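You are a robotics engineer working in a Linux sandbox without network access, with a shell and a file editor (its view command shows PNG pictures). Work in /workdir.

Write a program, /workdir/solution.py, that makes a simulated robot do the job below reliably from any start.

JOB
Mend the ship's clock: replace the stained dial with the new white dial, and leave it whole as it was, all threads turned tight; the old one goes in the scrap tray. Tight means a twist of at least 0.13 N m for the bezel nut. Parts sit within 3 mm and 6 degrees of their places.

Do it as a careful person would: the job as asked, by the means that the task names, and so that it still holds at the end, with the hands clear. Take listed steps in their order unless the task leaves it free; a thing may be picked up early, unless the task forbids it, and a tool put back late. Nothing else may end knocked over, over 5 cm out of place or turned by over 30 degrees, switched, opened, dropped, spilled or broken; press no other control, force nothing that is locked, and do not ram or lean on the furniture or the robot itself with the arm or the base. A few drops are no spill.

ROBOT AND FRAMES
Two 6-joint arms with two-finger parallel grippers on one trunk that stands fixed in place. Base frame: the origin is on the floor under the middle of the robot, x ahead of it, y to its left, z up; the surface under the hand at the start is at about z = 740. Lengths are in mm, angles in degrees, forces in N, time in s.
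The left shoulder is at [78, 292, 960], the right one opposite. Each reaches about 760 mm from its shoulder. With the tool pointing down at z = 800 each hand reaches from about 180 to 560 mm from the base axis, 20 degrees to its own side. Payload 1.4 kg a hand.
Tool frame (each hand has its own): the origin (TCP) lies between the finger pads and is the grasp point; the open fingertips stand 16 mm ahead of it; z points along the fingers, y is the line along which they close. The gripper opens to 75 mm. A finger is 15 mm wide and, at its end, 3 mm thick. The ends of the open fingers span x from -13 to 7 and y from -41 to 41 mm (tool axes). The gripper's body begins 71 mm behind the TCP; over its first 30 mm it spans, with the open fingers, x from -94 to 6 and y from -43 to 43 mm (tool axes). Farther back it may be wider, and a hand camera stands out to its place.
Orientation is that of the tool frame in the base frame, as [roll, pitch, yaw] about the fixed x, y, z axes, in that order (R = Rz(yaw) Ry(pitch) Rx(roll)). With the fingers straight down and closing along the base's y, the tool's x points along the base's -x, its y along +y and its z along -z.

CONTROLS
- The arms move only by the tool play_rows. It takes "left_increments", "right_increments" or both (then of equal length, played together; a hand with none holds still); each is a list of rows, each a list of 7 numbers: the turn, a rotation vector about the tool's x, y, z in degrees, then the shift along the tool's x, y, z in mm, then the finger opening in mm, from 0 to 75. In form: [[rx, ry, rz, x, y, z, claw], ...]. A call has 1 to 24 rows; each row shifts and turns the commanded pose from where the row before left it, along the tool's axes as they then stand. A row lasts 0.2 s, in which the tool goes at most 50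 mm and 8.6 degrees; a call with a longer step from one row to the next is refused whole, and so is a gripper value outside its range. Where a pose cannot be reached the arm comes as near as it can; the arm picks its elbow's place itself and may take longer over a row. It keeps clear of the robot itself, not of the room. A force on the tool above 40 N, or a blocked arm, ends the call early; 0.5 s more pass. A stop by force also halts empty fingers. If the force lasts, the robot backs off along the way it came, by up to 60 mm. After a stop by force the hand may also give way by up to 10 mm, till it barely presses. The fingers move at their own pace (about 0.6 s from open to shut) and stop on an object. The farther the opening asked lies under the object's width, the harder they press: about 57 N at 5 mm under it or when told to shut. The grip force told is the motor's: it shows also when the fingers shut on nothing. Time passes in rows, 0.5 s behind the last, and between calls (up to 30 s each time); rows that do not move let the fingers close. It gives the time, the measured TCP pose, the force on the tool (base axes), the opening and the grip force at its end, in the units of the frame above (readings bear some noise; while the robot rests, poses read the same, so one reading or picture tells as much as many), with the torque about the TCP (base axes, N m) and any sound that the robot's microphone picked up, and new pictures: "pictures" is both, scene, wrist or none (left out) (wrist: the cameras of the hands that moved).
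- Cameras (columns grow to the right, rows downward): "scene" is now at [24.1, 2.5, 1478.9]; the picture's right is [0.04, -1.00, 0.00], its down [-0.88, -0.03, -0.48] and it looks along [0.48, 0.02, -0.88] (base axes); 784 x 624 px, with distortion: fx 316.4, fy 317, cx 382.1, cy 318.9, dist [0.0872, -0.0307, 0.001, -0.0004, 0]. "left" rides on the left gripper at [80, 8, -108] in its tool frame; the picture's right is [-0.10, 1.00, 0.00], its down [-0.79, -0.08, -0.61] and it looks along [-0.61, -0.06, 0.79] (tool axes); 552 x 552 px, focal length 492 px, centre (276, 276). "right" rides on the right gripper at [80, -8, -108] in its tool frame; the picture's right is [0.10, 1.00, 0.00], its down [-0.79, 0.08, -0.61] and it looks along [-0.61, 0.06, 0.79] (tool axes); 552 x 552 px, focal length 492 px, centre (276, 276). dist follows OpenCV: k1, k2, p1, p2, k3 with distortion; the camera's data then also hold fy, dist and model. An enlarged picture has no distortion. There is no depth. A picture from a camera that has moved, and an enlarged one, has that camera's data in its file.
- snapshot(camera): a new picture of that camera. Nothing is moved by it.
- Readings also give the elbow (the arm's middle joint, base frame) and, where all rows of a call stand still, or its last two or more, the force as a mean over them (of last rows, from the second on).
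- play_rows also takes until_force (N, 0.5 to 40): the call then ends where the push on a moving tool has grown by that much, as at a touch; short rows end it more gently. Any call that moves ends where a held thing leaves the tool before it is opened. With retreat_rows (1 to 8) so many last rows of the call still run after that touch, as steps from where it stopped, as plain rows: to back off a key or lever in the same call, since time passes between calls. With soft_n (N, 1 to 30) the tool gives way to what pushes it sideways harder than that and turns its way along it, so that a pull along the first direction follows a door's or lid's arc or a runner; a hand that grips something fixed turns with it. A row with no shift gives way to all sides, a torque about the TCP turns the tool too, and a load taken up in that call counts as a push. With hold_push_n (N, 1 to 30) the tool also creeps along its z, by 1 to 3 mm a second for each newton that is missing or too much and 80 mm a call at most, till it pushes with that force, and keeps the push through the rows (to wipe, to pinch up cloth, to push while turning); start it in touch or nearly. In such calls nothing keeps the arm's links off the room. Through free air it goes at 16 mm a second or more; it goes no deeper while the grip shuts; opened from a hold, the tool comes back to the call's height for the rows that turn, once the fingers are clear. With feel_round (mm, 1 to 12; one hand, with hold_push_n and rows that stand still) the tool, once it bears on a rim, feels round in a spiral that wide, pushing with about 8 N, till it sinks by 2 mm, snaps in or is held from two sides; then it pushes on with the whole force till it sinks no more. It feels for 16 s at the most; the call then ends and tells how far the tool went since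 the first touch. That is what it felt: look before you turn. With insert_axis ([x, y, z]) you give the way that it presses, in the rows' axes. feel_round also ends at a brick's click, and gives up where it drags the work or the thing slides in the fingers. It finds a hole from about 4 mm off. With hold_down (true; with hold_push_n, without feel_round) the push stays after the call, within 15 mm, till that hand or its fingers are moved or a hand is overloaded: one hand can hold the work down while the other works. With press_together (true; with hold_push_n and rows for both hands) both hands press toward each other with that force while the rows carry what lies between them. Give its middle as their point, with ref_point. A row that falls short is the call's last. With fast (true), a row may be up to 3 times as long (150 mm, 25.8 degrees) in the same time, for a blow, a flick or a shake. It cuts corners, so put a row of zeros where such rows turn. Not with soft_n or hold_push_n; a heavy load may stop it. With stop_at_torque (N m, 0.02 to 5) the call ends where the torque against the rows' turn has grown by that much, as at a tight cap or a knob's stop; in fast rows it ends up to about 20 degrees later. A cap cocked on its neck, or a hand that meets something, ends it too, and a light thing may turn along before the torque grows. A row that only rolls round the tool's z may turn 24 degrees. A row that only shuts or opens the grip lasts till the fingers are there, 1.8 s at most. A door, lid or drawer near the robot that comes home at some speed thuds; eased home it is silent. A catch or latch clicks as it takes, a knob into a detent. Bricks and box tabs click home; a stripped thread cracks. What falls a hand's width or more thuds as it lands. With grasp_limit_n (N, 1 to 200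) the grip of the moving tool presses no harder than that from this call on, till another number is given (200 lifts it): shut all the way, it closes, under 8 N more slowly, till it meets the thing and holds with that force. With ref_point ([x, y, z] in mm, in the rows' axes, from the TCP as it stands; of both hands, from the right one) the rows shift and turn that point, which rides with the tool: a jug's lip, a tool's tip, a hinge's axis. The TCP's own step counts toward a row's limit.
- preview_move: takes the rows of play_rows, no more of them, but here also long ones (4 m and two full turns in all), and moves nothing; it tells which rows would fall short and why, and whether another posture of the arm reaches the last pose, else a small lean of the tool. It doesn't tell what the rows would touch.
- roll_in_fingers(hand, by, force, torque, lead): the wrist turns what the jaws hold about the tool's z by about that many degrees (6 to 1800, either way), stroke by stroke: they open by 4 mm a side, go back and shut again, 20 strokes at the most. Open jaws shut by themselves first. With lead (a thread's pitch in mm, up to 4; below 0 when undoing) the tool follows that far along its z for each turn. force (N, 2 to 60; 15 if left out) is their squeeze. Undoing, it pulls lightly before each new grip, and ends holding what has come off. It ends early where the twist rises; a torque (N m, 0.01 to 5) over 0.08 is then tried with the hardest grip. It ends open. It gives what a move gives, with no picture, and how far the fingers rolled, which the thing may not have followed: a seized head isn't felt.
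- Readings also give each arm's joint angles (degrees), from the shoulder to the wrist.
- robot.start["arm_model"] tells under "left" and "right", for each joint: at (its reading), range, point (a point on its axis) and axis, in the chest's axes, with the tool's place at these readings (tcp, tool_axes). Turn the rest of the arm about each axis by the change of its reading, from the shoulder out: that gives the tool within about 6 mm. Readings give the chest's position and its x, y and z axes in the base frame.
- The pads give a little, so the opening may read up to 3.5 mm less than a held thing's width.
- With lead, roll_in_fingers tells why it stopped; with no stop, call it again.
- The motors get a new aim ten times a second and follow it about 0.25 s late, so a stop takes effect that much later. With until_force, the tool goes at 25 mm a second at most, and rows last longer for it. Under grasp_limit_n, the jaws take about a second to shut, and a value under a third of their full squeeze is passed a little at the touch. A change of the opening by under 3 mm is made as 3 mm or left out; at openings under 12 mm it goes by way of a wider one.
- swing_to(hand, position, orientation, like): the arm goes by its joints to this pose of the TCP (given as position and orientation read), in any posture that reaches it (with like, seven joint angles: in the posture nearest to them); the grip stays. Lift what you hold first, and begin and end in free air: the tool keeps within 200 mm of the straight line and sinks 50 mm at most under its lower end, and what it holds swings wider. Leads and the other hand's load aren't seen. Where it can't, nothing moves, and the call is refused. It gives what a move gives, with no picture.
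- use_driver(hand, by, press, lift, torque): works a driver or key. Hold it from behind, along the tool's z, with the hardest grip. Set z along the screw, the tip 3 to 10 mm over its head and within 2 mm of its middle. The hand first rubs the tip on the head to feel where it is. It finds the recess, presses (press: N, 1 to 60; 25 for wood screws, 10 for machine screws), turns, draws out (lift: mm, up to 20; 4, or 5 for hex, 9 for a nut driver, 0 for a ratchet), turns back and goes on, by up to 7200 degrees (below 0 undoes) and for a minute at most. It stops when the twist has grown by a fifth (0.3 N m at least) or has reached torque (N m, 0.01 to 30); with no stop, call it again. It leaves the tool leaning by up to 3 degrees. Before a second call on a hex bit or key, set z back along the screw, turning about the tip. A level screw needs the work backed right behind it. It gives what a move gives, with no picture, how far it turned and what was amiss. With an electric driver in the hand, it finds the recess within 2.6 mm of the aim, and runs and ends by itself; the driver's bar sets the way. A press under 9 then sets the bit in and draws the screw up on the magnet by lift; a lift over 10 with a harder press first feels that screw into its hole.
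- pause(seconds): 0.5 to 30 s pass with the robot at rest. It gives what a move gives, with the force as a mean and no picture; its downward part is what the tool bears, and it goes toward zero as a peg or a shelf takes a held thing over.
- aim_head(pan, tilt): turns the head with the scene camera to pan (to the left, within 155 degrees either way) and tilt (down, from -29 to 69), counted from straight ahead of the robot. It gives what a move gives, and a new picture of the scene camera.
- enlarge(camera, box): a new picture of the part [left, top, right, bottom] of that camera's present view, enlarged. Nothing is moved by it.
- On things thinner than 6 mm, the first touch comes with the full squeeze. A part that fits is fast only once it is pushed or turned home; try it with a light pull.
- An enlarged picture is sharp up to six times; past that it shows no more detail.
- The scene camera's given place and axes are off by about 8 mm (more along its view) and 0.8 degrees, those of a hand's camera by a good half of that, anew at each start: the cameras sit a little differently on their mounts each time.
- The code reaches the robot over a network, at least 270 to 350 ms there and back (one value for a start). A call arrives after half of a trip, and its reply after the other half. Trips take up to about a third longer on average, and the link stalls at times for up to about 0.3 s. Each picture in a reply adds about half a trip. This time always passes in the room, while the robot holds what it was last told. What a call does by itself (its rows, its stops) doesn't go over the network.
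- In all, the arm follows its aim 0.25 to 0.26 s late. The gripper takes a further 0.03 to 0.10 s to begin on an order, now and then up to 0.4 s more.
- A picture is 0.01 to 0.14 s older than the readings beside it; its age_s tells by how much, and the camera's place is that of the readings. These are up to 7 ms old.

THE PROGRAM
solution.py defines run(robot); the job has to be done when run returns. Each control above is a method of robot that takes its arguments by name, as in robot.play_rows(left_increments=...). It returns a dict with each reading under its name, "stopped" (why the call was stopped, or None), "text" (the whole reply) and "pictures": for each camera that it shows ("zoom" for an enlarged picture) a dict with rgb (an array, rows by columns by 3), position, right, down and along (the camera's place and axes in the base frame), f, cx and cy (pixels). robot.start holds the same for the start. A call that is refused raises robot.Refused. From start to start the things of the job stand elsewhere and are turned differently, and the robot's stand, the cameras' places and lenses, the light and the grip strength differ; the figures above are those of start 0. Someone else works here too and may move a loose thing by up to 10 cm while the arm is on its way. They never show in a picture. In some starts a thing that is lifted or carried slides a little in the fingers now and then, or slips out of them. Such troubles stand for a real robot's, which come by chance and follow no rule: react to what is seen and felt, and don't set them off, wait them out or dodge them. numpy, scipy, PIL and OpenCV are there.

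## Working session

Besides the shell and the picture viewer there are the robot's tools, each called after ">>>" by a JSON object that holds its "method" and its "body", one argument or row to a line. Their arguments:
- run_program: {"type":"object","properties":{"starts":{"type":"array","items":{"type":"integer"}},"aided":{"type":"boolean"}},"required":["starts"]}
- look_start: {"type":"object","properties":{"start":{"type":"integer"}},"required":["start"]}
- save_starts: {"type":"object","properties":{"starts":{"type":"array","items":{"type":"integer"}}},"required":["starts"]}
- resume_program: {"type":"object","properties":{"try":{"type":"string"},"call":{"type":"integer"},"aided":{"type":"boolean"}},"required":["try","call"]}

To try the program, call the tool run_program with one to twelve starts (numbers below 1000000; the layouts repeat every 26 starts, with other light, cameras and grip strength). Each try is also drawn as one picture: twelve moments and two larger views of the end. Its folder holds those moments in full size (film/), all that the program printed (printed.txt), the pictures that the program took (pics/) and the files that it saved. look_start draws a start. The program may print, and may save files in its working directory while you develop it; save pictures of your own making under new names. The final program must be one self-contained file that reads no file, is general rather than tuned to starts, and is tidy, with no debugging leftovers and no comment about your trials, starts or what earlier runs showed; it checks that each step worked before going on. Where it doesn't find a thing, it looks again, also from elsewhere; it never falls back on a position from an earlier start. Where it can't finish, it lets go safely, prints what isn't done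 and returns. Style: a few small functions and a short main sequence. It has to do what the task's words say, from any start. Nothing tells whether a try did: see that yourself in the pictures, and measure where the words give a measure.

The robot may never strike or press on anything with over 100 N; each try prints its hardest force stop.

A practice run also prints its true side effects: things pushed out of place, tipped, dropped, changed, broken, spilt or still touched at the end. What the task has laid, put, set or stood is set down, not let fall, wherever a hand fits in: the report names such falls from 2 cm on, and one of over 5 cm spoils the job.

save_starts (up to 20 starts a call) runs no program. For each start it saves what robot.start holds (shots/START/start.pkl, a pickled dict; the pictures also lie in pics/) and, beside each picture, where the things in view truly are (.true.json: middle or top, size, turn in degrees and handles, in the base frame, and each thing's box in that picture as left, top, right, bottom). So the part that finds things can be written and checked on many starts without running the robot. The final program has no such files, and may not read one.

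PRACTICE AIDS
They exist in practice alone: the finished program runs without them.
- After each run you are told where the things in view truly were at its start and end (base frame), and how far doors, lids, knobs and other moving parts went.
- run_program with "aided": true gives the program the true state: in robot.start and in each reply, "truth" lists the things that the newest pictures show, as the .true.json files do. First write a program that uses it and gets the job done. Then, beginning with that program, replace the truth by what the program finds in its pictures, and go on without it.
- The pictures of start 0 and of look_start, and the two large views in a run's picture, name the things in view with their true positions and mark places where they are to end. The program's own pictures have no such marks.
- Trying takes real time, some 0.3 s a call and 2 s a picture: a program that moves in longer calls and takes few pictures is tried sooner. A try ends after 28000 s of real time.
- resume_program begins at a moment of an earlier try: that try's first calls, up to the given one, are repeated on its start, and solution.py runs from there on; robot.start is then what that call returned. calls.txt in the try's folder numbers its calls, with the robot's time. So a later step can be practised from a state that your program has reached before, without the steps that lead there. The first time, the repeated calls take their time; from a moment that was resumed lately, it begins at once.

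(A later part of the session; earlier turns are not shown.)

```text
truly, at the end (base frame, mm): clock case middle [373.0, 98.0, 783.0], turned -56.0 degrees; white dial middle [345.0, 285.0, 745.0], turned 19.0 degrees; glazed bezel middle [360.0, 89.0, 800.0], turned -56.0 degrees; hour hand middle [368.0, 105.0, 792.0], turned -56.0 degrees; minute hand middle [382.0, 87.0, 800.0], turned -56.0 degrees; bezel nut middle [432.0, 63.0, 822.0], turned -56.0 degrees; bezel nut middle [364.0, 165.0, 823.0], turned 17.0 degrees; bezel nut middle [309.0, 55.0, 822.0], turned -56.0 degrees; stained dial middle [370.0, 96.0, 789.0], turned -56.0 degrees; scrap tray top [430.0, -182.0, 744.0], turned -90.0 degrees; ship clock leaflet middle [655.0, 151.0, 873.0], turned -78.0 degrees; scrap tray middle [430.0, -182.0, 748.0], turned -90.0 degrees
      fit@3 q=0.97 n=108 [-3.36 -1.82  4.05  0.07  0.05 -0.08]
      fit@4 q=0.95 n=766 [-0.11  0.22  0.16 -0.21 -1.65  2.06 -2.29 -1.73  1.58]
      fit@6 q=0.93 n=796 [-0.01  0.08  0.03 -0.01 -0.04  0.19 -0.16  0.01  0.03]
[6 8s 24r] [-0.22 -1.69  2.25 -2.45 -1.72  1.6 ] [368.66  94.19 740.     0.     0.   -56.12]
[6 8s 24r] orbit 3 12
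      fit@8 q=0.84 n=549 [-0.    0.09 -0.03 -0.42 -0.15  0.09 -0.   -0.01 -0.07]
[8 10s 32r] [('clock case', [373, 98, 783], -56, 0)] ('bezel nut', [364, 165, 822], -56, 0)
[12 19s 84r] loosened tip [364.31 166.65  80.6 ] head -23.7 z [ 0.1  -0.02] aim-read [-0.43 -1.63 -0.62] F [-2.2, 1.4, 1.0] T [-0.02, 0.05, 0.05] w 30.2 0.1
[12 19s 84r] [('clock case', [373, 98, 783], -56, 0)] ('bezel nut', [364, 165, 823], 23, 0)
[14 22s 91r]  tip [378.37 177.5   83.52] head -23.7 z [ 0.56 -0.15] aim-read [-1.5   0.39 -2.5 ] F [-1.1, 0.2, -0.6] T [0.01, 0.05, 0.03] w 0.0 36.7
[15 28s 133r]  tip [373.16 176.66  80.37] head -23.9 z [-0.33  2.  ] aim-read [ 0.53 -4.57  0.38] F [1.6, 0.7, 1.3] T [0.06, 0.0, 0.0] w 0.0 36.3
[15 28s 133r] [('clock case', [373, 98, 783], -56, 0)] ('bezel nut', [364, 165, 823], 11, 0)
[16 34s 179r]  tip [372.56 175.44  82.  ] head -24.1 z [-0.17  1.39] aim-read [ 1.19 -3.52  0.3 ] F [4.5, -1.5, 0.4] T [0.01, 0.03, 0.05] w 0.0 36.9
[16 34s 179r] [('clock case', [373, 98, 783], -56, 0)] ('bezel nut', [364, 165, 823], 13, 0)
[17 39s 224r]  tip [373.25 175.12  82.22] head -24.1 z [-0.18  1.38] aim-read [ 0.59 -3.02  1.62] F [2.7, -0.9, 0.8] T [0.08, 0.0, 0.04] w 0.0 36.7
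[17 39s 224r] [('clock case', [373, 98, 783], -56, 0)] ('bezel nut', [364, 165, 823], 17, 0)
[18 39s 229r] end

start 10: the program ran to its end; ended at 37 s after 16 calls; force stops 0; side effects: sc nut2 is still touched; picture: runs/012_start10/film.png
truly, at the start (base frame, mm): clock case middle [367.0, 73.0, 783.0], turned -91.0 degrees; white dial middle [581.0, 212.0, 745.0], turned -98.0 degrees; glazed bezel middle [352.0, 73.0, 800.0], turned -91.0 degrees; hour hand middle [367.0, 82.0, 792.0], turned -91.0 degrees; minute hand middle [369.0, 58.0, 800.0], turned -91.0 degrees; bezel nut middle [396.0, 11.0, 822.0], turned -91.0 degrees; bezel nut middle [398.0, 134.0, 822.0], turned -91.0 degrees; bezel nut middle [290.0, 74.0, 822.0], turned -91.0 degrees; stained dial middle [363.0, 73.0, 789.0], turned -91.0 degrees; scrap tray top [480.0, -232.0, 744.0], turned -90.0 degrees; scrap tray middle [480.0, -232.0, 748.0], turned -90.0 degrees; red lock knob middle [338.0, 472.0, 746.0], turned -90.0 degrees; steel clamp nut middle [280.0, 472.0, 747.0], turned -90.0 degrees; rest saddle middle [417.0, 474.0, 759.0], turned -90.0 degrees; tailstock middle [508.0, 469.0, 780.0], turned -90.0 degrees; tail runner middle [350.0, 582.0, 766.0], turned -90.0 degrees
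truly, at the end (base frame, mm): clock case middle [367.0, 73.0, 783.0], turned -91.0 degrees; glazed bezel middle [352.0, 73.0, 800.0], turned -91.0 degrees; hour hand middle [367.0, 82.0, 792.0], turned -91.0 degrees; minute hand middle [369.0, 58.0, 800.0], turned -91.0 degrees; bezel nut middle [396.0, 11.0, 822.0], turned -91.0 degrees; bezel nut middle [398.0, 134.0, 822.0], turned -91.0 degrees; bezel nut middle [290.0, 74.0, 823.0], turned -50.0 degrees; stained dial middle [363.0, 73.0, 789.0], turned -91.0 degrees; scrap tray top [480.0, -232.0, 744.0], turned -90.0 degrees; scrap tray middle [480.0, -232.0, 748.0], turned -90.0 degrees
      fit@3 q=0.99 n=108 [ 0.78 -0.85 -1.17 -0.16  0.06  0.38]
      fit@4 q=0.92 n=780 [-0.15 -0.1  -0.01 -0.39  0.38 -0.45  0.9   0.32  2.24]
      fit@6 q=0.90 n=766 [-0.09 -0.05 -0.03 -0.05  0.06 -0.1   0.13  0.06  0.22]
[6 8s 22r] [-0.44  0.44 -0.55  1.04  0.37  2.46] [361.29  73.16 740.    -0.    -0.   -91.24]
[6 8s 22r] hula 1.5 1
      fit@8 q=0.84 n=574 [-0.05 -0.01  0.01 -0.04 -0.    0.04  0.09  0.13  0.12]
[8 10s 29r] [('clock case', [367, 73, 783], -91, 0)] ('bezel nut', [290, 74, 822], -91, 0)
[12 19s 85r] loosened tip [289.82  75.62  80.41] head -44.0 z [ 0.05 -0.11] aim-read [ 0.5  -0.97 -0.41] F [-1.4, 0.5, 0.1] T [-0.04, -0.02, 0.06] w 30.2 0.0
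[12 19s 85r] [('clock case', [367, 73, 783], -91, 0)] ('bezel nut', [290, 74, 823], -1, 0)
[13 24s 105r]  tip [284.96  84.23  78.09] head -44.5 z [-0.31  0.1 ] aim-read [ 1.98 -0.    1.93] F [3.2, -2.6, -1.2] T [0.03, 0.05, -0.02] w 26.2 0.0
[13 24s 105r] [('clock case', [367, 73, 783], -91, 0)] ('bezel nut', [290, 74, 823], -12, 0)
[14 30s 132r]  tip [287.65  82.11  80.15] head -44.6 z [ 0.02 -0.4 ] aim-read [-0.62  2.    0.53] F [3.5, -3.7, 0.5] T [0.03, 0.01, 0.01] w 26.2 0.3
[14 30s 132r] [('clock case', [367, 73, 783], -91, 0)] ('bezel nut', [290, 74, 823], -38, 0)
[15 36s 152r]  tip [286.01  83.7   79.89] head -44.6 z [-0.47 -0.03] aim-read [0.88 0.5  1.52] F [1.2, -2.4, -1.8] T [-0.02, -0.02, -0.02] w 26.2 0.0
[15 36s 152r] [('clock case', [367, 73, 783], -91, 0)] ('bezel nut', [290, 74, 823], -50, 0)
[16 36s 157r] end

start 11: the program ran to its end; ended at 37 s after 16 calls; force stops 0; side effects: sc nut2 is still touched; picture: runs/012_start11/film.png
truly, at the start (base frame, mm): clock case middle [319.0, 55.0, 783.0], turned -63.0 degrees; white dial middle [438.0, 275.0, 745.0], turned -23.0 degrees; glazed bezel middle [305.0, 48.0, 800.0], turned -63.0 degrees; hour hand middle [315.0, 63.0, 792.0], turned -63.0 degrees; minute hand middle [327.0, 43.0, 800.0], turned -63.0 degrees; bezel nut middle [373.0, 14.0, 822.0], turned -63.0 degrees; bezel nut middle [318.0, 124.0, 822.0], turned -63.0 degrees; bezel nut middle [250.0, 21.0, 822.0], turned -63.0 degrees; stained dial middle [315.0, 54.0, 789.0], turned -63.0 degrees; scrap tray top [430.0, -182.0, 744.0], turned -90.0 degrees; scrap tray middle [430.0, -182.0, 748.0], turned -90.0 degrees; ship clock leaflet middle [703.0, 135.0, 873.0], turned -94.0 degrees
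truly, at the end (base frame, mm): clock case middle [319.0, 55.0, 783.0], turned -63.0 degrees; glazed bezel middle [305.0, 48.0, 800.0], turned -63.0 degrees; hour hand middle [315.0, 63.0, 792.0], turned -63.0 degrees; minute hand middle [327.0, 43.0, 800.0], turned -63.0 degrees; bezel nut middle [373.0, 14.0, 822.0], turned -63.0 degrees; bezel nut middle [318.0, 124.0, 822.0], turned -63.0 degrees; bezel nut middle [250.0, 21.0, 822.0], turned -49.0 degrees; stained dial middle [315.0, 54.0, 789.0], turned -63.0 degrees; scrap tray top [430.0, -182.0, 744.0], turned -90.0 degrees; scrap tray middle [430.0, -182.0, 748.0], turned -90.0 degrees
      fit@3 q=0.95 n=108 [-2.66 -4.15 -4.34 -0.18  0.03  0.11]
      fit@4 q=0.93 n=800 [-0.23  0.17  0.31  2.07 -1.86  1.85 -3.15  1.17  3.44]
      fit@6 q=0.92 n=794 [ 0.    0.08 -0.03 -0.33  0.1   0.24 -0.18  0.1  -0.02]
[6 8s 24r] [ 1.74 -1.75  2.1  -3.34  1.27  3.42] [314.03  52.9  740.     0.     0.   -63.23]
[6 8s 24r] hula 3 1
      fit@8 q=0.86 n=393 [ 0.01 -0.09  0.    0.23  0.33 -0.17 -0.29 -0.16 -0.12]
[8 10s 32r] [('clock case', [319, 55, 783], -63, 0)] ('bezel nut', [250, 21, 822], -63, 0)
[12 19s 80r] loosened tip [251.35  20.67  80.66] head -55.4 z [-0.05  0.03] aim-read [-0.71  0.22 -0.67] F [-0.9, 1.7, -1.2] T [-0.01, -0.08, 0.09] w 30.2 0.1
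[12 19s 80r] [('clock case', [319, 55, 783], -63, 0)] ('bezel nut', [250, 21, 823], 26, 0)
[13 24s 114r]  tip [247.51  30.81  78.87] head -55.7 z [-0.52  0.12] aim-read [2.8  1.04 1.07] F [2.7, -3.4, -0.8] T [-0.02, 0.05, 0.01] w 26.2 0.0
[13 24s 114r] [('clock case', [319, 55, 783], -63, 0)] ('bezel nut', [250, 21, 823], 8, 0)
[14 30s 159r]  tip [249.55  29.41  79.62] head -55.6 z [-0.21  0.19] aim-read [1.6  2.94 1.08] F [1.2, -2.3, -0.8] T [-0.01, 0.04, 0.04] w 26.2 0.1
[14 30s 159r] [('clock case', [319, 55, 783], -63, 0)] ('bezel nut', [250, 21, 823], -23, 0)
[15 36s 201r]  tip [250.    29.53  80.03] head -55.5 z [0.01 0.2 ] aim-read [1.8  3.24 1.39] F [0.2, -2.2, -0.5] T [0.01, 0.01, 0.05] w 26.2 0.0
[15 36s 201r] [('clock case', [319, 55, 783], -63, 0)] ('bezel nut', [250, 21, 822], -49, 0)
[16 36s 204r] end

start 0: the program ran to its end; ended at 36 s after 16 calls; force stops 0; side effects: none; picture: runs/012_start0/film.png
truly, at the start (base frame, mm): clock case middle [380.0, 77.0, 783.0], turned -106.0 degrees; white dial middle [629.0, 258.0, 745.0], turned -102.0 degrees; glazed bezel middle [365.0, 81.0, 800.0], turned -106.0 degrees; hour hand middle [382.0, 86.0, 792.0], turned -106.0 degrees; minute hand middle [377.0, 63.0, 800.0], turned -106.0 degrees; bezel nut middle [391.0, 10.0, 822.0], turned -106.0 degrees; bezel nut middle [426.0, 128.0, 822.0], turned -106.0 degrees; bezel nut middle [306.0, 99.0, 822.0], turned -106.0 degrees; stained dial middle [376.0, 78.0, 789.0], turned -106.0 degrees; scrap tray top [480.0, -232.0, 744.0], turned -90.0 degrees; scrap tray middle [480.0, -232.0, 748.0], turned -90.0 degrees; steel clamp nut middle [280.0, 472.0, 747.0], turned -90.0 degrees; red lock knob middle [338.0, 472.0,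 746.0], turned -90.0 degrees; rest saddle middle [417.0, 474.0, 759.0], turned -90.0 degrees; ship clock leaflet middle [719.0, -111.0, 873.0], turned -101.0 degrees; tailstock middle [508.0, 469.0, 780.0], turned -90.0 degrees
truly, at the end (base frame, mm): clock case middle [380.0, 77.0, 783.0], turned -106.0 degrees; white dial middle [629.0, 258.0, 745.0], turned -102.0 degrees; glazed bezel middle [365.0, 81.0, 800.0], turned -106.0 degrees; minute hand middle [377.0, 63.0, 800.0], turned -106.0 degrees; bezel nut middle [391.0, 10.0, 822.0], turned -106.0 degrees; bezel nut middle [425.0, 128.0, 822.0], turned -106.0 degrees; bezel nut middle [306.0, 99.0, 823.0], turned -66.0 degrees; stained dial middle [376.0, 78.0, 789.0], turned -106.0 degrees; scrap tray top [480.0, -232.0, 744.0], turned -90.0 degrees; scrap tray middle [480.0, -232.0, 748.0], turned -90.0 degrees
      fit@3 q=0.99 n=107 [ 2.93  0.82 -3.   -0.1  -0.02 -0.1 ]
      fit@4 q=0.92 n=761 [-0.19 -0.02  0.39  0.74 -2.25  2.64 -3.08 -0.52  2.77]
      fit@6 q=0.90 n=729 [ 0.03  0.09  0.07 -0.33  0.16  0.3  -0.27 -0.08 -0.09]
[6 8s 24r] [ 0.4  -2.09  2.94 -3.36 -0.6   2.68] [ 374.75   78.8   740.     -0.     -0.   -106.16]
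[6 8s 24r] hula 1.5 2
      fit@8 q=0.91 n=553 [-0.04 -0.03 -0.01  0.07  0.05 -0.1  -0.15 -0.14  0.08]
[8 10s 32r] [('clock case', [380, 77, 783], -106, 0)] ('bezel nut', [306, 99, 822], -106, 0)
[12 18s 74r] loosened tip [305.96  98.97  80.17] head -39.2 z [-0.12 -0.03] aim-read [ 0.57 -0.41 -0.19] F [-3.9, 4.9, -0.2] T [0.01, 0.0, 0.06] w 29.8 0.1
[12 18s 74r] [('clock case', [380, 77, 783], -106, 0)] ('bezel nut', [306, 99, 823], -17, 0)
[13 24s 108r]  tip [299.15 104.24  78.89] head -39.3 z [-0.18 -0.1 ] aim-read [-0.3  -0.87  1.13] F [1.6, -1.0, 0.3] T [0.01, 0.02, -0.03] w 25.8 0.1
[13 24s 108r] [('clock case', [380, 77, 783], -106, 0)] ('bezel nut', [306, 99, 823], -37, 0)
[14 30s 140r]  tip [298.91 104.5   78.78] head -39.3 z [-0.25 -0.04] aim-read [-0.2  -1.27  1.95] F [3.1, -2.0, -0.2] T [-0.02, 0.02, -0.06] w 25.8 0.0
[14 30s 140r] [('clock case', [380, 77, 783], -106, 0)] ('bezel nut', [306, 99, 823], -49, 0)
[15 36s 167r]  tip [298.59 104.88  78.66] head -39.4 z [-0.33  0.03] aim-read [-0.1  -1.87  2.76] F [1.0, -0.9, -0.5] T [0.0, 0.0, 0.01] w 25.8 0.2
[15 36s 167r] [('clock case', [380, 77, 783], -106, 0)] ('bezel nut', [306, 99, 823], -66, 0)
[16 36s 170r] end

start 15: the program ran to its end; ended at 36 s after 16 calls; force stops 0; side effects: none; picture: runs/012_start15/film.png
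truly, at the start (base frame, mm): clock case middle [321.0, 9.0, 783.0], turned -76.0 degrees; white dial middle [488.0, 315.0, 745.0], turned -94.0 degrees; glazed bezel middle [306.0, 6.0, 800.0], turned -76.0 degrees; hour hand middle [319.0, 18.0, 792.0], turned -76.0 degrees; minute hand middle [326.0, -4.0, 800.0], turned -76.0 degrees; bezel nut middle [365.0, -43.0, 822.0], turned -76.0 degrees; bezel nut middle [335.0, 76.0, 822.0], turned -76.0 degrees; bezel nut middle [247.0, -9.0, 822.0], turned -76.0 degrees; stained dial middle [317.0, 8.0, 789.0], turned -76.0 degrees; scrap tray top [430.0, -232.0, 744.0], turned -90.0 degrees; scrap tray middle [430.0, -232.0, 748.0], turned -90.0 degrees; ship clock leaflet middle [643.0, -110.0, 873.0], turned -93.0 degrees; red lock knob middle [288.0, 472.0, 746.0], turned -90.0 degrees; steel clamp nut middle [230.0, 472.0, 747.0], turned -90.0 degrees; rest saddle middle [367.0, 474.0, 759.0], turned -90.0 degrees
truly, at the end (base frame, mm): clock case middle [321.0, 9.0, 783.0], turned -76.0 degrees; white dial middle [488.0, 315.0, 745.0], turned -94.0 degrees; glazed bezel middle [306.0, 6.0, 800.0], turned -76.0 degrees; hour hand middle [319.0, 18.0, 792.0], turned -76.0 degrees; minute hand middle [326.0, -4.0, 800.0], turned -76.0 degrees; bezel nut middle [365.0, -43.0, 822.0], turned -76.0 degrees; bezel nut middle [335.0, 76.0, 823.0], turned -37.0 degrees; bezel nut middle [247.0, -9.0, 822.0], turned -76.0 degrees; stained dial middle [317.0, 8.0, 789.0], turned -76.0 degrees; scrap tray top [430.0, -232.0, 744.0], turned -90.0 degrees; scrap tray middle [430.0, -232.0, 748.0], turned -90.0 degrees; ship clock leaflet middle [643.0, -110.0, 873.0], turned -93.0 degrees
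      fit@3 q=0.97 n=108 [ 0.13  3.74  6.94 -0.    0.11  0.03]
      fit@4 q=0.93 n=808 [-0.04  0.25  0.26  2.44 -2.01  2.26 -3.66  1.79  0.83]
      fit@6 q=0.91 n=788 [ 0.02  0.12  0.01 -0.29  0.09  0.28 -0.29  0.16 -0.04]
[6 8s 21r] [ 2.15 -1.92  2.55 -3.96  1.96  0.79] [316.02   7.7  740.     0.     0.   -76.02]
[6 8s 21r] hula 3 2
      fit@8 q=0.84 n=558 [ 0.04  0.16  0.04 -0.19 -0.25  0.3  -0.01 -0.12 -0.29]
[8 10s 28r] [('clock case', [321, 9, 783], -76, 0)] ('bezel nut', [335, 76, 822], -76, 0)
[12 18s 74r] loosened tip [335.76  77.48  80.34] head -38.8 z [-0.11  0.05] aim-read [-0.14 -1.49 -0.39] F [-2.8, 1.9, -0.2] T [-0.01, 0.0, 0.07] w 30.5 0.0
[12 18s 74r] [('clock case', [321, 9, 783], -76, 0)] ('bezel nut', [335, 76, 823], 12, 0)
[13 24s 105r]  tip [328.57  82.87  79.49] head -39.0 z [-0.4   0.17] aim-read [-0.01 -1.18  0.45] F [1.2, 0.0, -0.2] T [-0.01, 0.02, -0.04] w 26.5 0.0
[13 24s 105r] [('clock case', [321, 9, 783], -76, 0)] ('bezel nut', [335, 76, 823], -4, 0)
[14 29s 139r]  tip [329.06  81.29  78.06] head -39.1 z [-0.36 -0.25] aim-read [-1.41 -0.88  2.66] F [2.4, 0.0, 0.1] T [-0.02, -0.01, -0.01] w 26.5 0.1
[14 29s 139r] [('clock case', [321, 9, 783], -76, 0)] ('bezel nut', [335, 76, 823], -18, 0)
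[15 35s 171r]  tip [327.45  82.57  79.46] head -38.8 z [-0.39  0.01] aim-read [ 1.09 -0.88  1.87] F [4.7, -2.0, -1.2] T [-0.03, -0.02, -0.09] w 26.5 0.1
[15 35s 171r] [('clock case', [321, 9, 783], -76, 0)] ('bezel nut', [335, 76, 823], -37, 0)
[16 35s 175r] end

start 4: the program ran to its end; ended at 36 s after 16 calls; force stops 0; side effects: none; picture: runs/012_start4/film.png
truly, at the start (base frame, mm): clock case middle [324.0, -9.0, 783.0], turned -130.0 degrees; white dial middle [431.0, 179.0, 745.0], turned -179.0 degrees; glazed bezel middle [313.0, 0.0, 800.0], turned -130.0 degrees; hour hand middle [330.0, -3.0, 792.0], turned -130.0 degrees; minute hand middle [317.0, -22.0, 800.0], turned -130.0 degrees; bezel nut middle [308.0, -76.0, 822.0], turned -130.0 degrees; bezel nut middle [387.0, 18.0, 822.0], turned -130.0 degrees; bezel nut middle [266.0, 40.0, 822.0], turned -130.0 degrees; stained dial middle [322.0, -7.0, 789.0], turned -130.0 degrees; scrap tray top [480.0, -232.0, 744.0], turned -90.0 degrees; scrap tray middle [480.0, -232.0, 748.0], turned -90.0 degrees
truly, at the end (base frame, mm): clock case middle [324.0, -9.0, 783.0], turned -130.0 degrees; white dial middle [431.0, 179.0, 745.0], turned -179.0 degrees; glazed bezel middle [313.0, 0.0, 800.0], turned -130.0 degrees; hour hand middle [330.0, -3.0, 792.0], turned -130.0 degrees; minute hand middle [316.0, -22.0, 800.0], turned -130.0 degrees; bezel nut middle [308.0, -76.0, 822.0], turned -130.0 degrees; bezel nut middle [387.0, 18.0, 822.0], turned -130.0 degrees; bezel nut middle [266.0, 40.0, 823.0], turned -89.0 degrees; stained dial middle [321.0, -7.0, 789.0], turned -130.0 degrees; scrap tray top [480.0, -232.0, 744.0], turned -90.0 degrees; scrap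 tray middle [480.0, -232.0, 748.0], turned -90.0 degrees
      fit@3 q=0.99 n=108 [ 1.78 -2.69 -0.67  0.02  0.09  0.33]
      fit@4 q=0.92 n=762 [-0.05 -0.05  0.28  1.82 -1.24  1.73 -2.99  1.01  0.81]
      fit@6 q=0.90 n=687 [ 0.02  0.09 -0.01 -0.6   0.1   0.05 -0.08  0.03 -0.06]
[6 8s 21r] [ 1.22 -1.14  1.78 -3.07  1.04  0.75] [ 320.51   -6.21  740.     -0.     -0.   -130.03]
[6 8s 21r] hula 5 2
      fit@8 q=0.84 n=441 [ 0.01 -0.04  0.    0.31 -0.02 -0.05 -0.08 -0.18 -0.05]
[8 10s 27r] [('clock case', [324, -9, 783], -130, 0)] ('bezel nut', [266, 40, 822], -130, 0)
[12 18s 82r] loosened tip [266.46  41.38  81.28] head -51.6 z [-0.02  0.02] aim-read [-0.28 -1.89 -1.31] F [-1.0, 1.4, -0.4] T [-0.06, -0.03, 0.03] w 30.2 0.0
[12 18s 82r] [('clock case', [324, -9, 783], -130, 0)] ('bezel nut', [266, 40, 823], -40, 0)
[13 24s 119r]  tip [260.01  46.12  79.29] head -51.7 z [-0.51 -0.48] aim-read [-0.76 -0.66  0.71] F [4.2, -3.4, -0.2] T [-0.08, 0.0, -0.06] w 26.2 0.2
[13 24s 119r] [('clock case', [324, -9, 783], -130, 0)] ('bezel nut', [266, 40, 823], -55, 0)
[14 30s 152r]  tip [261.02  45.6   80.58] head -51.4 z [-0.34 -0.23] aim-read [-0.56  0.84  0.12] F [2.1, 0.0, -0.9] T [-0.01, 0.02, 0.01] w 26.2 0.0
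[14 30s 152r] [('clock case', [324, -9, 783], -130, 0)] ('bezel nut', [266, 40, 823], -68, 0)
[15 36s 181r]  tip [260.86  45.96  80.48] head -51.5 z [-0.34 -0.23] aim-read [-0.46  0.44  0.93] F [0.3, 0.2, -1.6] T [-0.08, -0.03, -0.04] w 26.2 0.1
[15 36s 181r] [('clock case', [324, -9, 783], -130, 0)] ('bezel nut', [266, 40, 823], -89, 0)
[16 36s 184r] end

start 24: the program ran to its end; ended at 38 s after 18 calls; force stops 0; side effects: sc nut1 is still touched; picture: runs/012_start24/film.png
truly, at the start (base frame, mm): clock case middle [351.0, 113.0, 783.0], turned -103.0 degrees; white dial middle [275.0, 308.0, 745.0], turned 41.0 degrees; glazed bezel middle [336.0, 116.0, 800.0], turned -103.0 degrees; hour hand middle [353.0, 121.0, 792.0], turned -103.0 degrees; minute hand middle [350.0, 98.0, 800.0], turned -103.0 degrees; bezel nut middle [367.0, 46.0, 822.0], turned -103.0 degrees; bezel nut middle [394.0, 166.0, 822.0], turned -103.0 degrees; bezel nut middle [276.0, 130.0, 822.0], turned -103.0 degrees; stained dial middle [347.0, 114.0, 789.0], turned -103.0 degrees; scrap tray top [574.0, 34.0, 744.0], turned -45.0 degrees; ship clock leaflet middle [486.0, 424.0, 873.0], turned -34.0 degrees; scrap tray middle [574.0, 34.0, 748.0], turned -45.0 degrees; tailstock middle [98.0, 549.0, 780.0], turned -45.0 degrees; rest saddle middle [30.0, 488.0, 759.0], turned -45.0 degrees
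truly, at the end (base frame, mm): clock case middle [351.0, 113.0, 783.0], turned -103.0 degrees; white dial middle [275.0, 308.0, 745.0], turned 41.0 degrees; glazed bezel middle [336.0, 116.0, 800.0], turned -103.0 degrees; hour hand middle [353.0, 121.0, 792.0], turned -103.0 degrees; minute hand middle [350.0, 98.0, 800.0], turned -103.0 degrees; bezel nut middle [367.0, 46.0, 822.0], turned -103.0 degrees; bezel nut middle [394.0, 166.0, 823.0], turned -26.0 degrees; bezel nut middle [276.0, 130.0, 822.0], turned -103.0 degrees; stained dial middle [347.0, 114.0, 789.0], turned -103.0 degrees; scrap tray top [574.0, 34.0, 744.0], turned -45.0 degrees; scrap tray middle [574.0, 34.0, 748.0], turned -45.0 degrees; ship clock leaflet middle [486.0, 424.0, 873.0], turned -34.0 degrees
      fit@3 q=0.98 n=108 [-0.75  1.26 -1.79 -0.04  0.15  0.64]
      fit@4 q=0.89 n=814 [ 0.08 -0.05 -0.38 -0.71  2.74 -2.8   3.5   2.2  -1.12]
      fit@6 q=0.87 n=738 [-0.01 -0.01 -0.02  0.02 -0.16 -0.1   0.36  0.03  0.02]
[6 8s 25r] [-0.7   2.58 -2.9   3.86  2.24 -1.1 ] [ 345.29  114.15  740.     -0.     -0.   -102.92]
[6 8s 25r] orbit 5 12
      fit@8 q=0.86 n=380 [-0.   -0.12 -0.05  0.56 -0.2  -0.36 -0.08 -0.37  0.21]
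[8 10s 32r] [('clock case', [351, 113, 783], -103, 0)] ('bezel nut', [394, 166, 822], -103, 0)
[12 18s 76r] loosened tip [393.17 165.96  81.31] head -21.5 z [ 0.29 -0.18] aim-read [ 0.58  0.12 -1.32] F [4.6, -1.9, -0.6] T [0.03, 0.06, 0.09] w 30.4 0.0
[12 18s 76r] [('clock case', [351, 113, 783], -103, 0)] ('bezel nut', [394, 166, 823], -15, 0)
[14 21s 85r]  tip [407.13 178.26  83.68] head -21.7 z [ 0.24 -0.09] aim-read [-1.08  1.23 -2.7 ] F [0.3, -0.5, 0.8] T [0.03, 0.06, 0.04] w 0.0 34.8
[15 27s 132r]  tip [396.58 180.93  80.86] head -22.0 z [-1.57  2.91] aim-read [ 5.62 -9.01  0.82] F [3.5, -1.5, 0.2] T [0.13, 0.03, 0.01] w 0.0 34.8
[15 27s 132r] [('clock case', [351, 113, 783], -103, 0)] ('bezel nut', [394, 166, 823], -8, 0)
[16 32s 181r]  tip [398.53 177.9   82.72] head -22.2 z [-0.79  2.41] aim-read [ 3.93 -6.11  0.3 ] F [3.8, -1.9, -0.3] T [0.03, 0.02, -0.02] w 0.0 34.5
[16 32s 181r] [('clock case', [351, 113, 783], -103, 0)] ('bezel nut', [394, 166, 823], -22, 0)
[17 38s 227r]  tip [395.57 178.37  84.06] head -22.2 z [-1.52  2.47] aim-read [ 6.94 -6.02  0.57] F [1.0, -0.6, 0.4] T [0.1, 0.05, 0.02] w 0.0 35.0
[17 38s 227r] [('clock case', [351, 113, 783], -103, 0)] ('bezel nut', [394, 166, 823], -26, 0)
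[18 38s 232r] end

start 14: the program ran to its end; ended at 24 s after 18 calls; force stops 0; side effects: none; picture: runs/012_start14/film.png
truly, at the start (base frame, mm): clock case middle [269.0, 45.0, 783.0], turned -61.0 degrees; white dial middle [496.0, 0.0, 745.0], turned 11.0 degrees; glazed bezel middle [256.0, 38.0, 800.0], turned -61.0 degrees; hour hand middle [265.0, 53.0, 792.0], turned -61.0 degrees; minute hand middle [278.0, 34.0, 800.0], turned -61.0 degrees; bezel nut middle [326.0, 6.0, 822.0], turned -61.0 degrees; bezel nut middle [266.0, 114.0, 822.0], turned -61.0 degrees; bezel nut middle [203.0, 8.0, 822.0], turned -61.0 degrees; stained dial middle [266.0, 44.0, 789.0], turned -61.0 degrees; scrap tray top [430.0, -182.0, 744.0], turned -90.0 degrees; scrap tray middle [430.0, -182.0, 748.0], turned -90.0 degrees; ship clock leaflet middle [694.0, -25.0, 873.0], turned -91.0 degrees
truly, at the end (base frame, mm): clock case middle [269.0, 45.0, 783.0], turned -61.0 degrees; white dial middle [496.0, 0.0, 745.0], turned 11.0 degrees; glazed bezel middle [256.0, 38.0, 800.0], turned -61.0 degrees; hour hand middle [265.0, 53.0, 792.0], turned -61.0 degrees; minute hand middle [278.0, 34.0, 800.0], turned -61.0 degrees; bezel nut middle [266.0, 114.0, 822.0], turned -61.0 degrees; bezel nut middle [203.0, 8.0, 822.0], turned -61.0 degrees; stained dial middle [266.0, 44.0, 789.0], turned -61.0 degrees; scrap tray top [430.0, -182.0, 744.0], turned -90.0 degrees; scrap tray middle [430.0, -182.0, 748.0], turned -90.0 degrees
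65.27  42.56 740.     0.     0.   -61.08]
[6 8s 24r] drag 0 0
   [7 play_rows] left hand out of reach, approached as far as the arm can: row 3 (row 3: the arm would meet the robot's body; short by 9.0 mm and 0.0 degrees)
      fit@8 q=0.85 n=371 [-0.01 -0.1  -0.03 -0.1   0.4  -0.15 -0.32 -0.19 -0.13]
[8 10s 32r] [('clock case', [269, 45, 783], -61, 0)] ('bezel nut', [203, 8, 822], -61, 0)
[10 13s 39r]  tip [203.17   7.26  89.42] head -63.6 z [ 0.18 -0.13] aim-read [-0.05  0.93 -9.44] F [0.06, 1.01, 0.62] T [0.01, 0.0, -0.05] w 0.0 37.6
[11 15s 49r] 2 tip [203.32   7.12  89.42] head -63.7 z [ 0.18 -0.12] aim-read [-0.55  3.12 -9.41] F [1.3, -2.0, 1.6] T [0.01, -0.01, 0.01] w 0.0 37.2
[11 15s 49r] [('clock case', [269, 45, 783], -61, 0)] ('bezel nut', [203, 8, 822], -61, 0)
[12 16s 59r] 4 tip [202.88   8.04  89.45] head -63.7 z [ 0.27 -0.3 ] aim-read [-1.1   3.86 -9.38] F [0.7, -1.2, 1.6] T [-0.01, -0.02, -0.01] w 0.0 38.1
[12 16s 59r] [('clock case', [269, 45, 783], -61, 0)] ('bezel nut', [203, 8, 822], -61, 0)
[13 17s 71r] 8 tip [202.1    9.7   89.42] head -63.8 z [ 0.48 -0.75] aim-read [-2.41  5.43 -9.21] F [1.5, -2.3, 0.6] T [-0.01, -0.02, 0.01] w 0.0 37.6
[13 17s 71r] [('clock case', [269, 45, 783], -61, 0)] ('bezel nut', [203, 8, 822], -61, 0)
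[14 18s 83r] 16 tip [199.04  16.03  89.41] head -63.8 z [ 0.48 -0.75] aim-read [-3.03  6.19 -9.19] F [1.5, -1.4, 1.2] T [-0.02, -0.03, 0.01] w 0.0 37.3
[14 18s 83r] [('clock case', [269, 45, 783], -61, 0)] ('bezel nut', [203, 8, 822], -61, 0)
[15 20s 93r] 30 tip [190.64  33.49  87.88] head -63.9 z [0.02 0.25] aim-read [-0.51  1.87 -7.96] F [0.8, -1.0, -0.3] T [-0.01, -0.03, -0.01] w 0.0 37.3
[15 20s 93r] [('clock case', [269, 45, 783], -61, 0)] ('bezel nut', [203, 8, 822], -61, 0)
[16 22s 96r] 2 tip [190.9   34.56  89.85] head -63.8 z [0.03 0.26] aim-read [-1.01  0.66 -7.94] F [1.9, -3.9, -0.5] T [-0.04, -0.01, 0.03] w 0.0 37.1
[16 22s 96r] [('clock case', [269, 45, 783], -61, 0)] ('bezel nut', [203, 8, 822], -61, 0)
[17 23s 99r] 5 tip [189.72  36.08  92.03] head -63.6 z [-0.11  0.51] aim-read [ 0.17 -0.73 -7.21] F [1.1, -0.2, -0.4] T [-0.01, 0.0, -0.01] w 0.0 37.6
[17 23s 99r] [('clock case', [269, 45, 783], -61, 0)] ('bezel nut', [203, 8, 822], -61, 0)
[18 24s 102r] 10 tip [189.8   35.58  96.3 ] head -63.6 z [-0.11  0.51] aim-read [ 0.08 -0.24 -6.46] F [0.7, 0.9, -1.7] T [0.02, -0.04, -0.02] w 0.0 37.7
[18 24s 102r] [('clock case', [269, 45, 783], -61, 0)] ('bezel nut', [203, 8, 822], -61, 0)
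[18 24s 102r] end

start 6: the program ran to its end; ended at 36 s after 25 calls; force stops 0; side effects: none; picture: runs/012_start6/film.png
truly, at the start (base frame, mm): clock case middle [273.0, 100.0, 783.0], turned -96.0 degrees; white dial middle [399.0, -74.0, 745.0], turned 17.0 degrees; glazed bezel middle [258.0, 102.0, 800.0], turned -96.0 degrees; hour hand middle [274.0, 109.0, 792.0], turned -96.0 degrees; minute hand middle [273.0, 86.0, 800.0], turned -96.0 degrees; bezel nut middle [296.0, 36.0, 822.0], turned -96.0 degrees; bezel nut middle [309.0, 158.0, 822.0], turned -96.0 degrees; bezel nut middle [197.0, 109.0, 822.0], turned -96.0 degrees; stained dial middle [269.0, 101.0, 789.0], turned -96.0 degrees; scrap tray top [430.0, -232.0, 744.0], turned -90.0 degrees; red lock knob middle [288.0, 472.0, 746.0], turned -90.0 degrees; rest saddle middle [366.0, 474.0, 759.0], turned -90.0 degrees; steel clamp nut middle [230.0, 472.0, 747.0], turned -90.0 degrees; scrap tray middle [430.0, -232.0, 748.0], turned -90.0 degrees; tailstock middle [458.0, 469.0, 780.0], turned -90.0 degrees; tail runner middle [300.0, 582.0, 766.0], turned -90.0 degrees
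truly, at the end (base frame, mm): clock case middle [273.0, 100.0, 783.0], turned -96.0 degrees; white dial middle [399.0, -74.0, 745.0], turned 17.0 degrees; glazed bezel middle [258.0, 102.0, 800.0], turned -96.0 degrees; hour hand middle [274.0, 109.0, 792.0], turned -96.0 degrees; minute hand middle [273.0, 86.0, 800.0], turned -96.0 degrees; bezel nut middle [296.0, 36.0, 822.0], turned -96.0 degrees; bezel nut middle [309.0, 158.0, 822.0], turned -96.0 degrees; bezel nut middle [197.0, 109.0, 822.0], turned -96.0 degrees; stained dial middle [269.0, 101.0, 789.0], turned -96.0 degrees; scrap tray top [430.0, -232.0, 744.0], turned -90.0 degrees; scrap tray middle [430.0, -232.0, 748.0], turned -90.0 degrees; ship clock leaflet middle [679.0, 44.0, 873.0], turned -79.0 degrees
, -0.02, 0.02] w 0.0 44.2
[11 16s 48r] 2 tip [311.82  -3.04   5.64] head -48.0 z [ 0.3  -0.25] aim-read [ 2.15  0.28 -3.64] F [-1.1, 0.0, 0.0] T [0.01, 0.02, 0.01] w 0.0 44.5
[12 18s 52r] 0 tip [310.88  -2.02   2.43] head -48.0 z [0.02 0.04] aim-read [ 2.94 -0.72 -2.45] F [-0.1, 1.1, 0.4] T [0.02, -0.02, 0.02] w 0.0 44.4
[13 19s 54r] -2 tip [311.25  -2.39   1.84] head -48.1 z [ 0.09 -0.04] aim-read [ 2.54 -0.41 -3.86] F [-1.6, 0.1, 2.5] T [-0.05, -0.09, -0.04] w 0.0 44.1
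[14 20s 57r] -4 tip [311.24  -2.4    1.74] head -48.0 z [ 0.09 -0.04] aim-read [ 2.64 -0.31 -5.77] F [-1.7, 2.3, 3.2] T [-0.01, -0.07, 0.0] w 0.0 44.4
[15 21s 60r] -6 tip [311.24  -2.4    1.64] head -48.0 z [ 0.09 -0.04] aim-read [ 2.64 -0.31 -7.69] F [-3.0, 2.3, 3.5] T [-0.05, -0.08, -0.02] w 0.0 44.8
[16 23s 65r] -8 tip [311.45  -2.39   1.54] head -48.1 z [ 0.09 -0.04] aim-read [ 2.34 -0.41 -9.6 ] F [-1.3, 1.1, 4.4] T [-0.02, -0.09, 0.0] w 0.0 44.4
[17 24s 68r] -10 tip [311.45  -2.29   1.44] head -48.1 z [ 0.09 -0.04] aim-read [  2.34  -0.51 -11.51] F [-2.8, 1.7, 5.4] T [-0.03, -0.14, 0.01] w 0.0 44.8
[18 26s 71r] -12 tip [311.52  -2.25   1.43] head -48.1 z [-0.04  0.11] aim-read [  2.23  -0.5  -13.52] F [-2.7, 1.2, 5.3] T [-0.03, -0.11, 0.03] w 0.0 44.6
[19 27s 75r]  tip [310.1    0.61   8.73] head -48.0 z [-0.53  0.62] aim-read [ 3.55 -3.22  3.22] F [1.4, -2.2, -2.3] T [0.0, -0.01, 0.03] w 0.0 44.4
[20 29s 81r] push3 tip [313.41  -3.21   3.66] head -48.1 z [ 0.3  -0.39] aim-read [0.45 0.28 8.42] F [-0.5, 0.49, 1.31] T [0.01, 0.04, -0.01] w 0.0 44.7
[21 30s 87r] push3 tip [313.4   -2.99   1.67] head -48.1 z [ 0.23 -0.32] aim-read [ 0.45  0.08 10.42] F [-1.24, 1.0, 3.65] T [-0.02, -0.04, -0.02] w 0.0 44.1
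[22 32s 91r] still tip [313.4   -2.99   1.77] head -48.1 z [ 0.23 -0.32] aim-read [ 0.45  0.08 10.32] F [-1.22, 0.91, 3.93] T [-0.02, -0.01, -0.05] w 0.0 43.9
[23 33s 93r]  tip [312.02  -1.03   3.01] head -48.1 z [-0.11  0.18] aim-read [ 1.75 -1.72  9.02] F [-0.8, 0.3, 0.5] T [0.0, 0.0, 0.01] w 0.0 45.3
   [24 play_rows] stopped in row 2 (left hand): the force on the tool changed by as much as was asked; the commanded pose now lies on the row's line, as far along as the tool got
[24 34s 98r] until tip [312.77  -1.98   2.62] head -48.0 z [-0.04  0.11] aim-read [0. 0. 0.] F [1.8, -1.6, -1.3] T [0.05, 0.02, 0.01] w 0.0 44.4
[25 36s 101r]  tip [312.64   0.17   7.04] head -48.5 z [-0.51  0.62] aim-read [ 1.05 -2.82  4.92] F [0.1, -0.4, -1.4] T [0.0, -0.02, 0.01] w 0.0 44.1
[25 36s 101r] end
```

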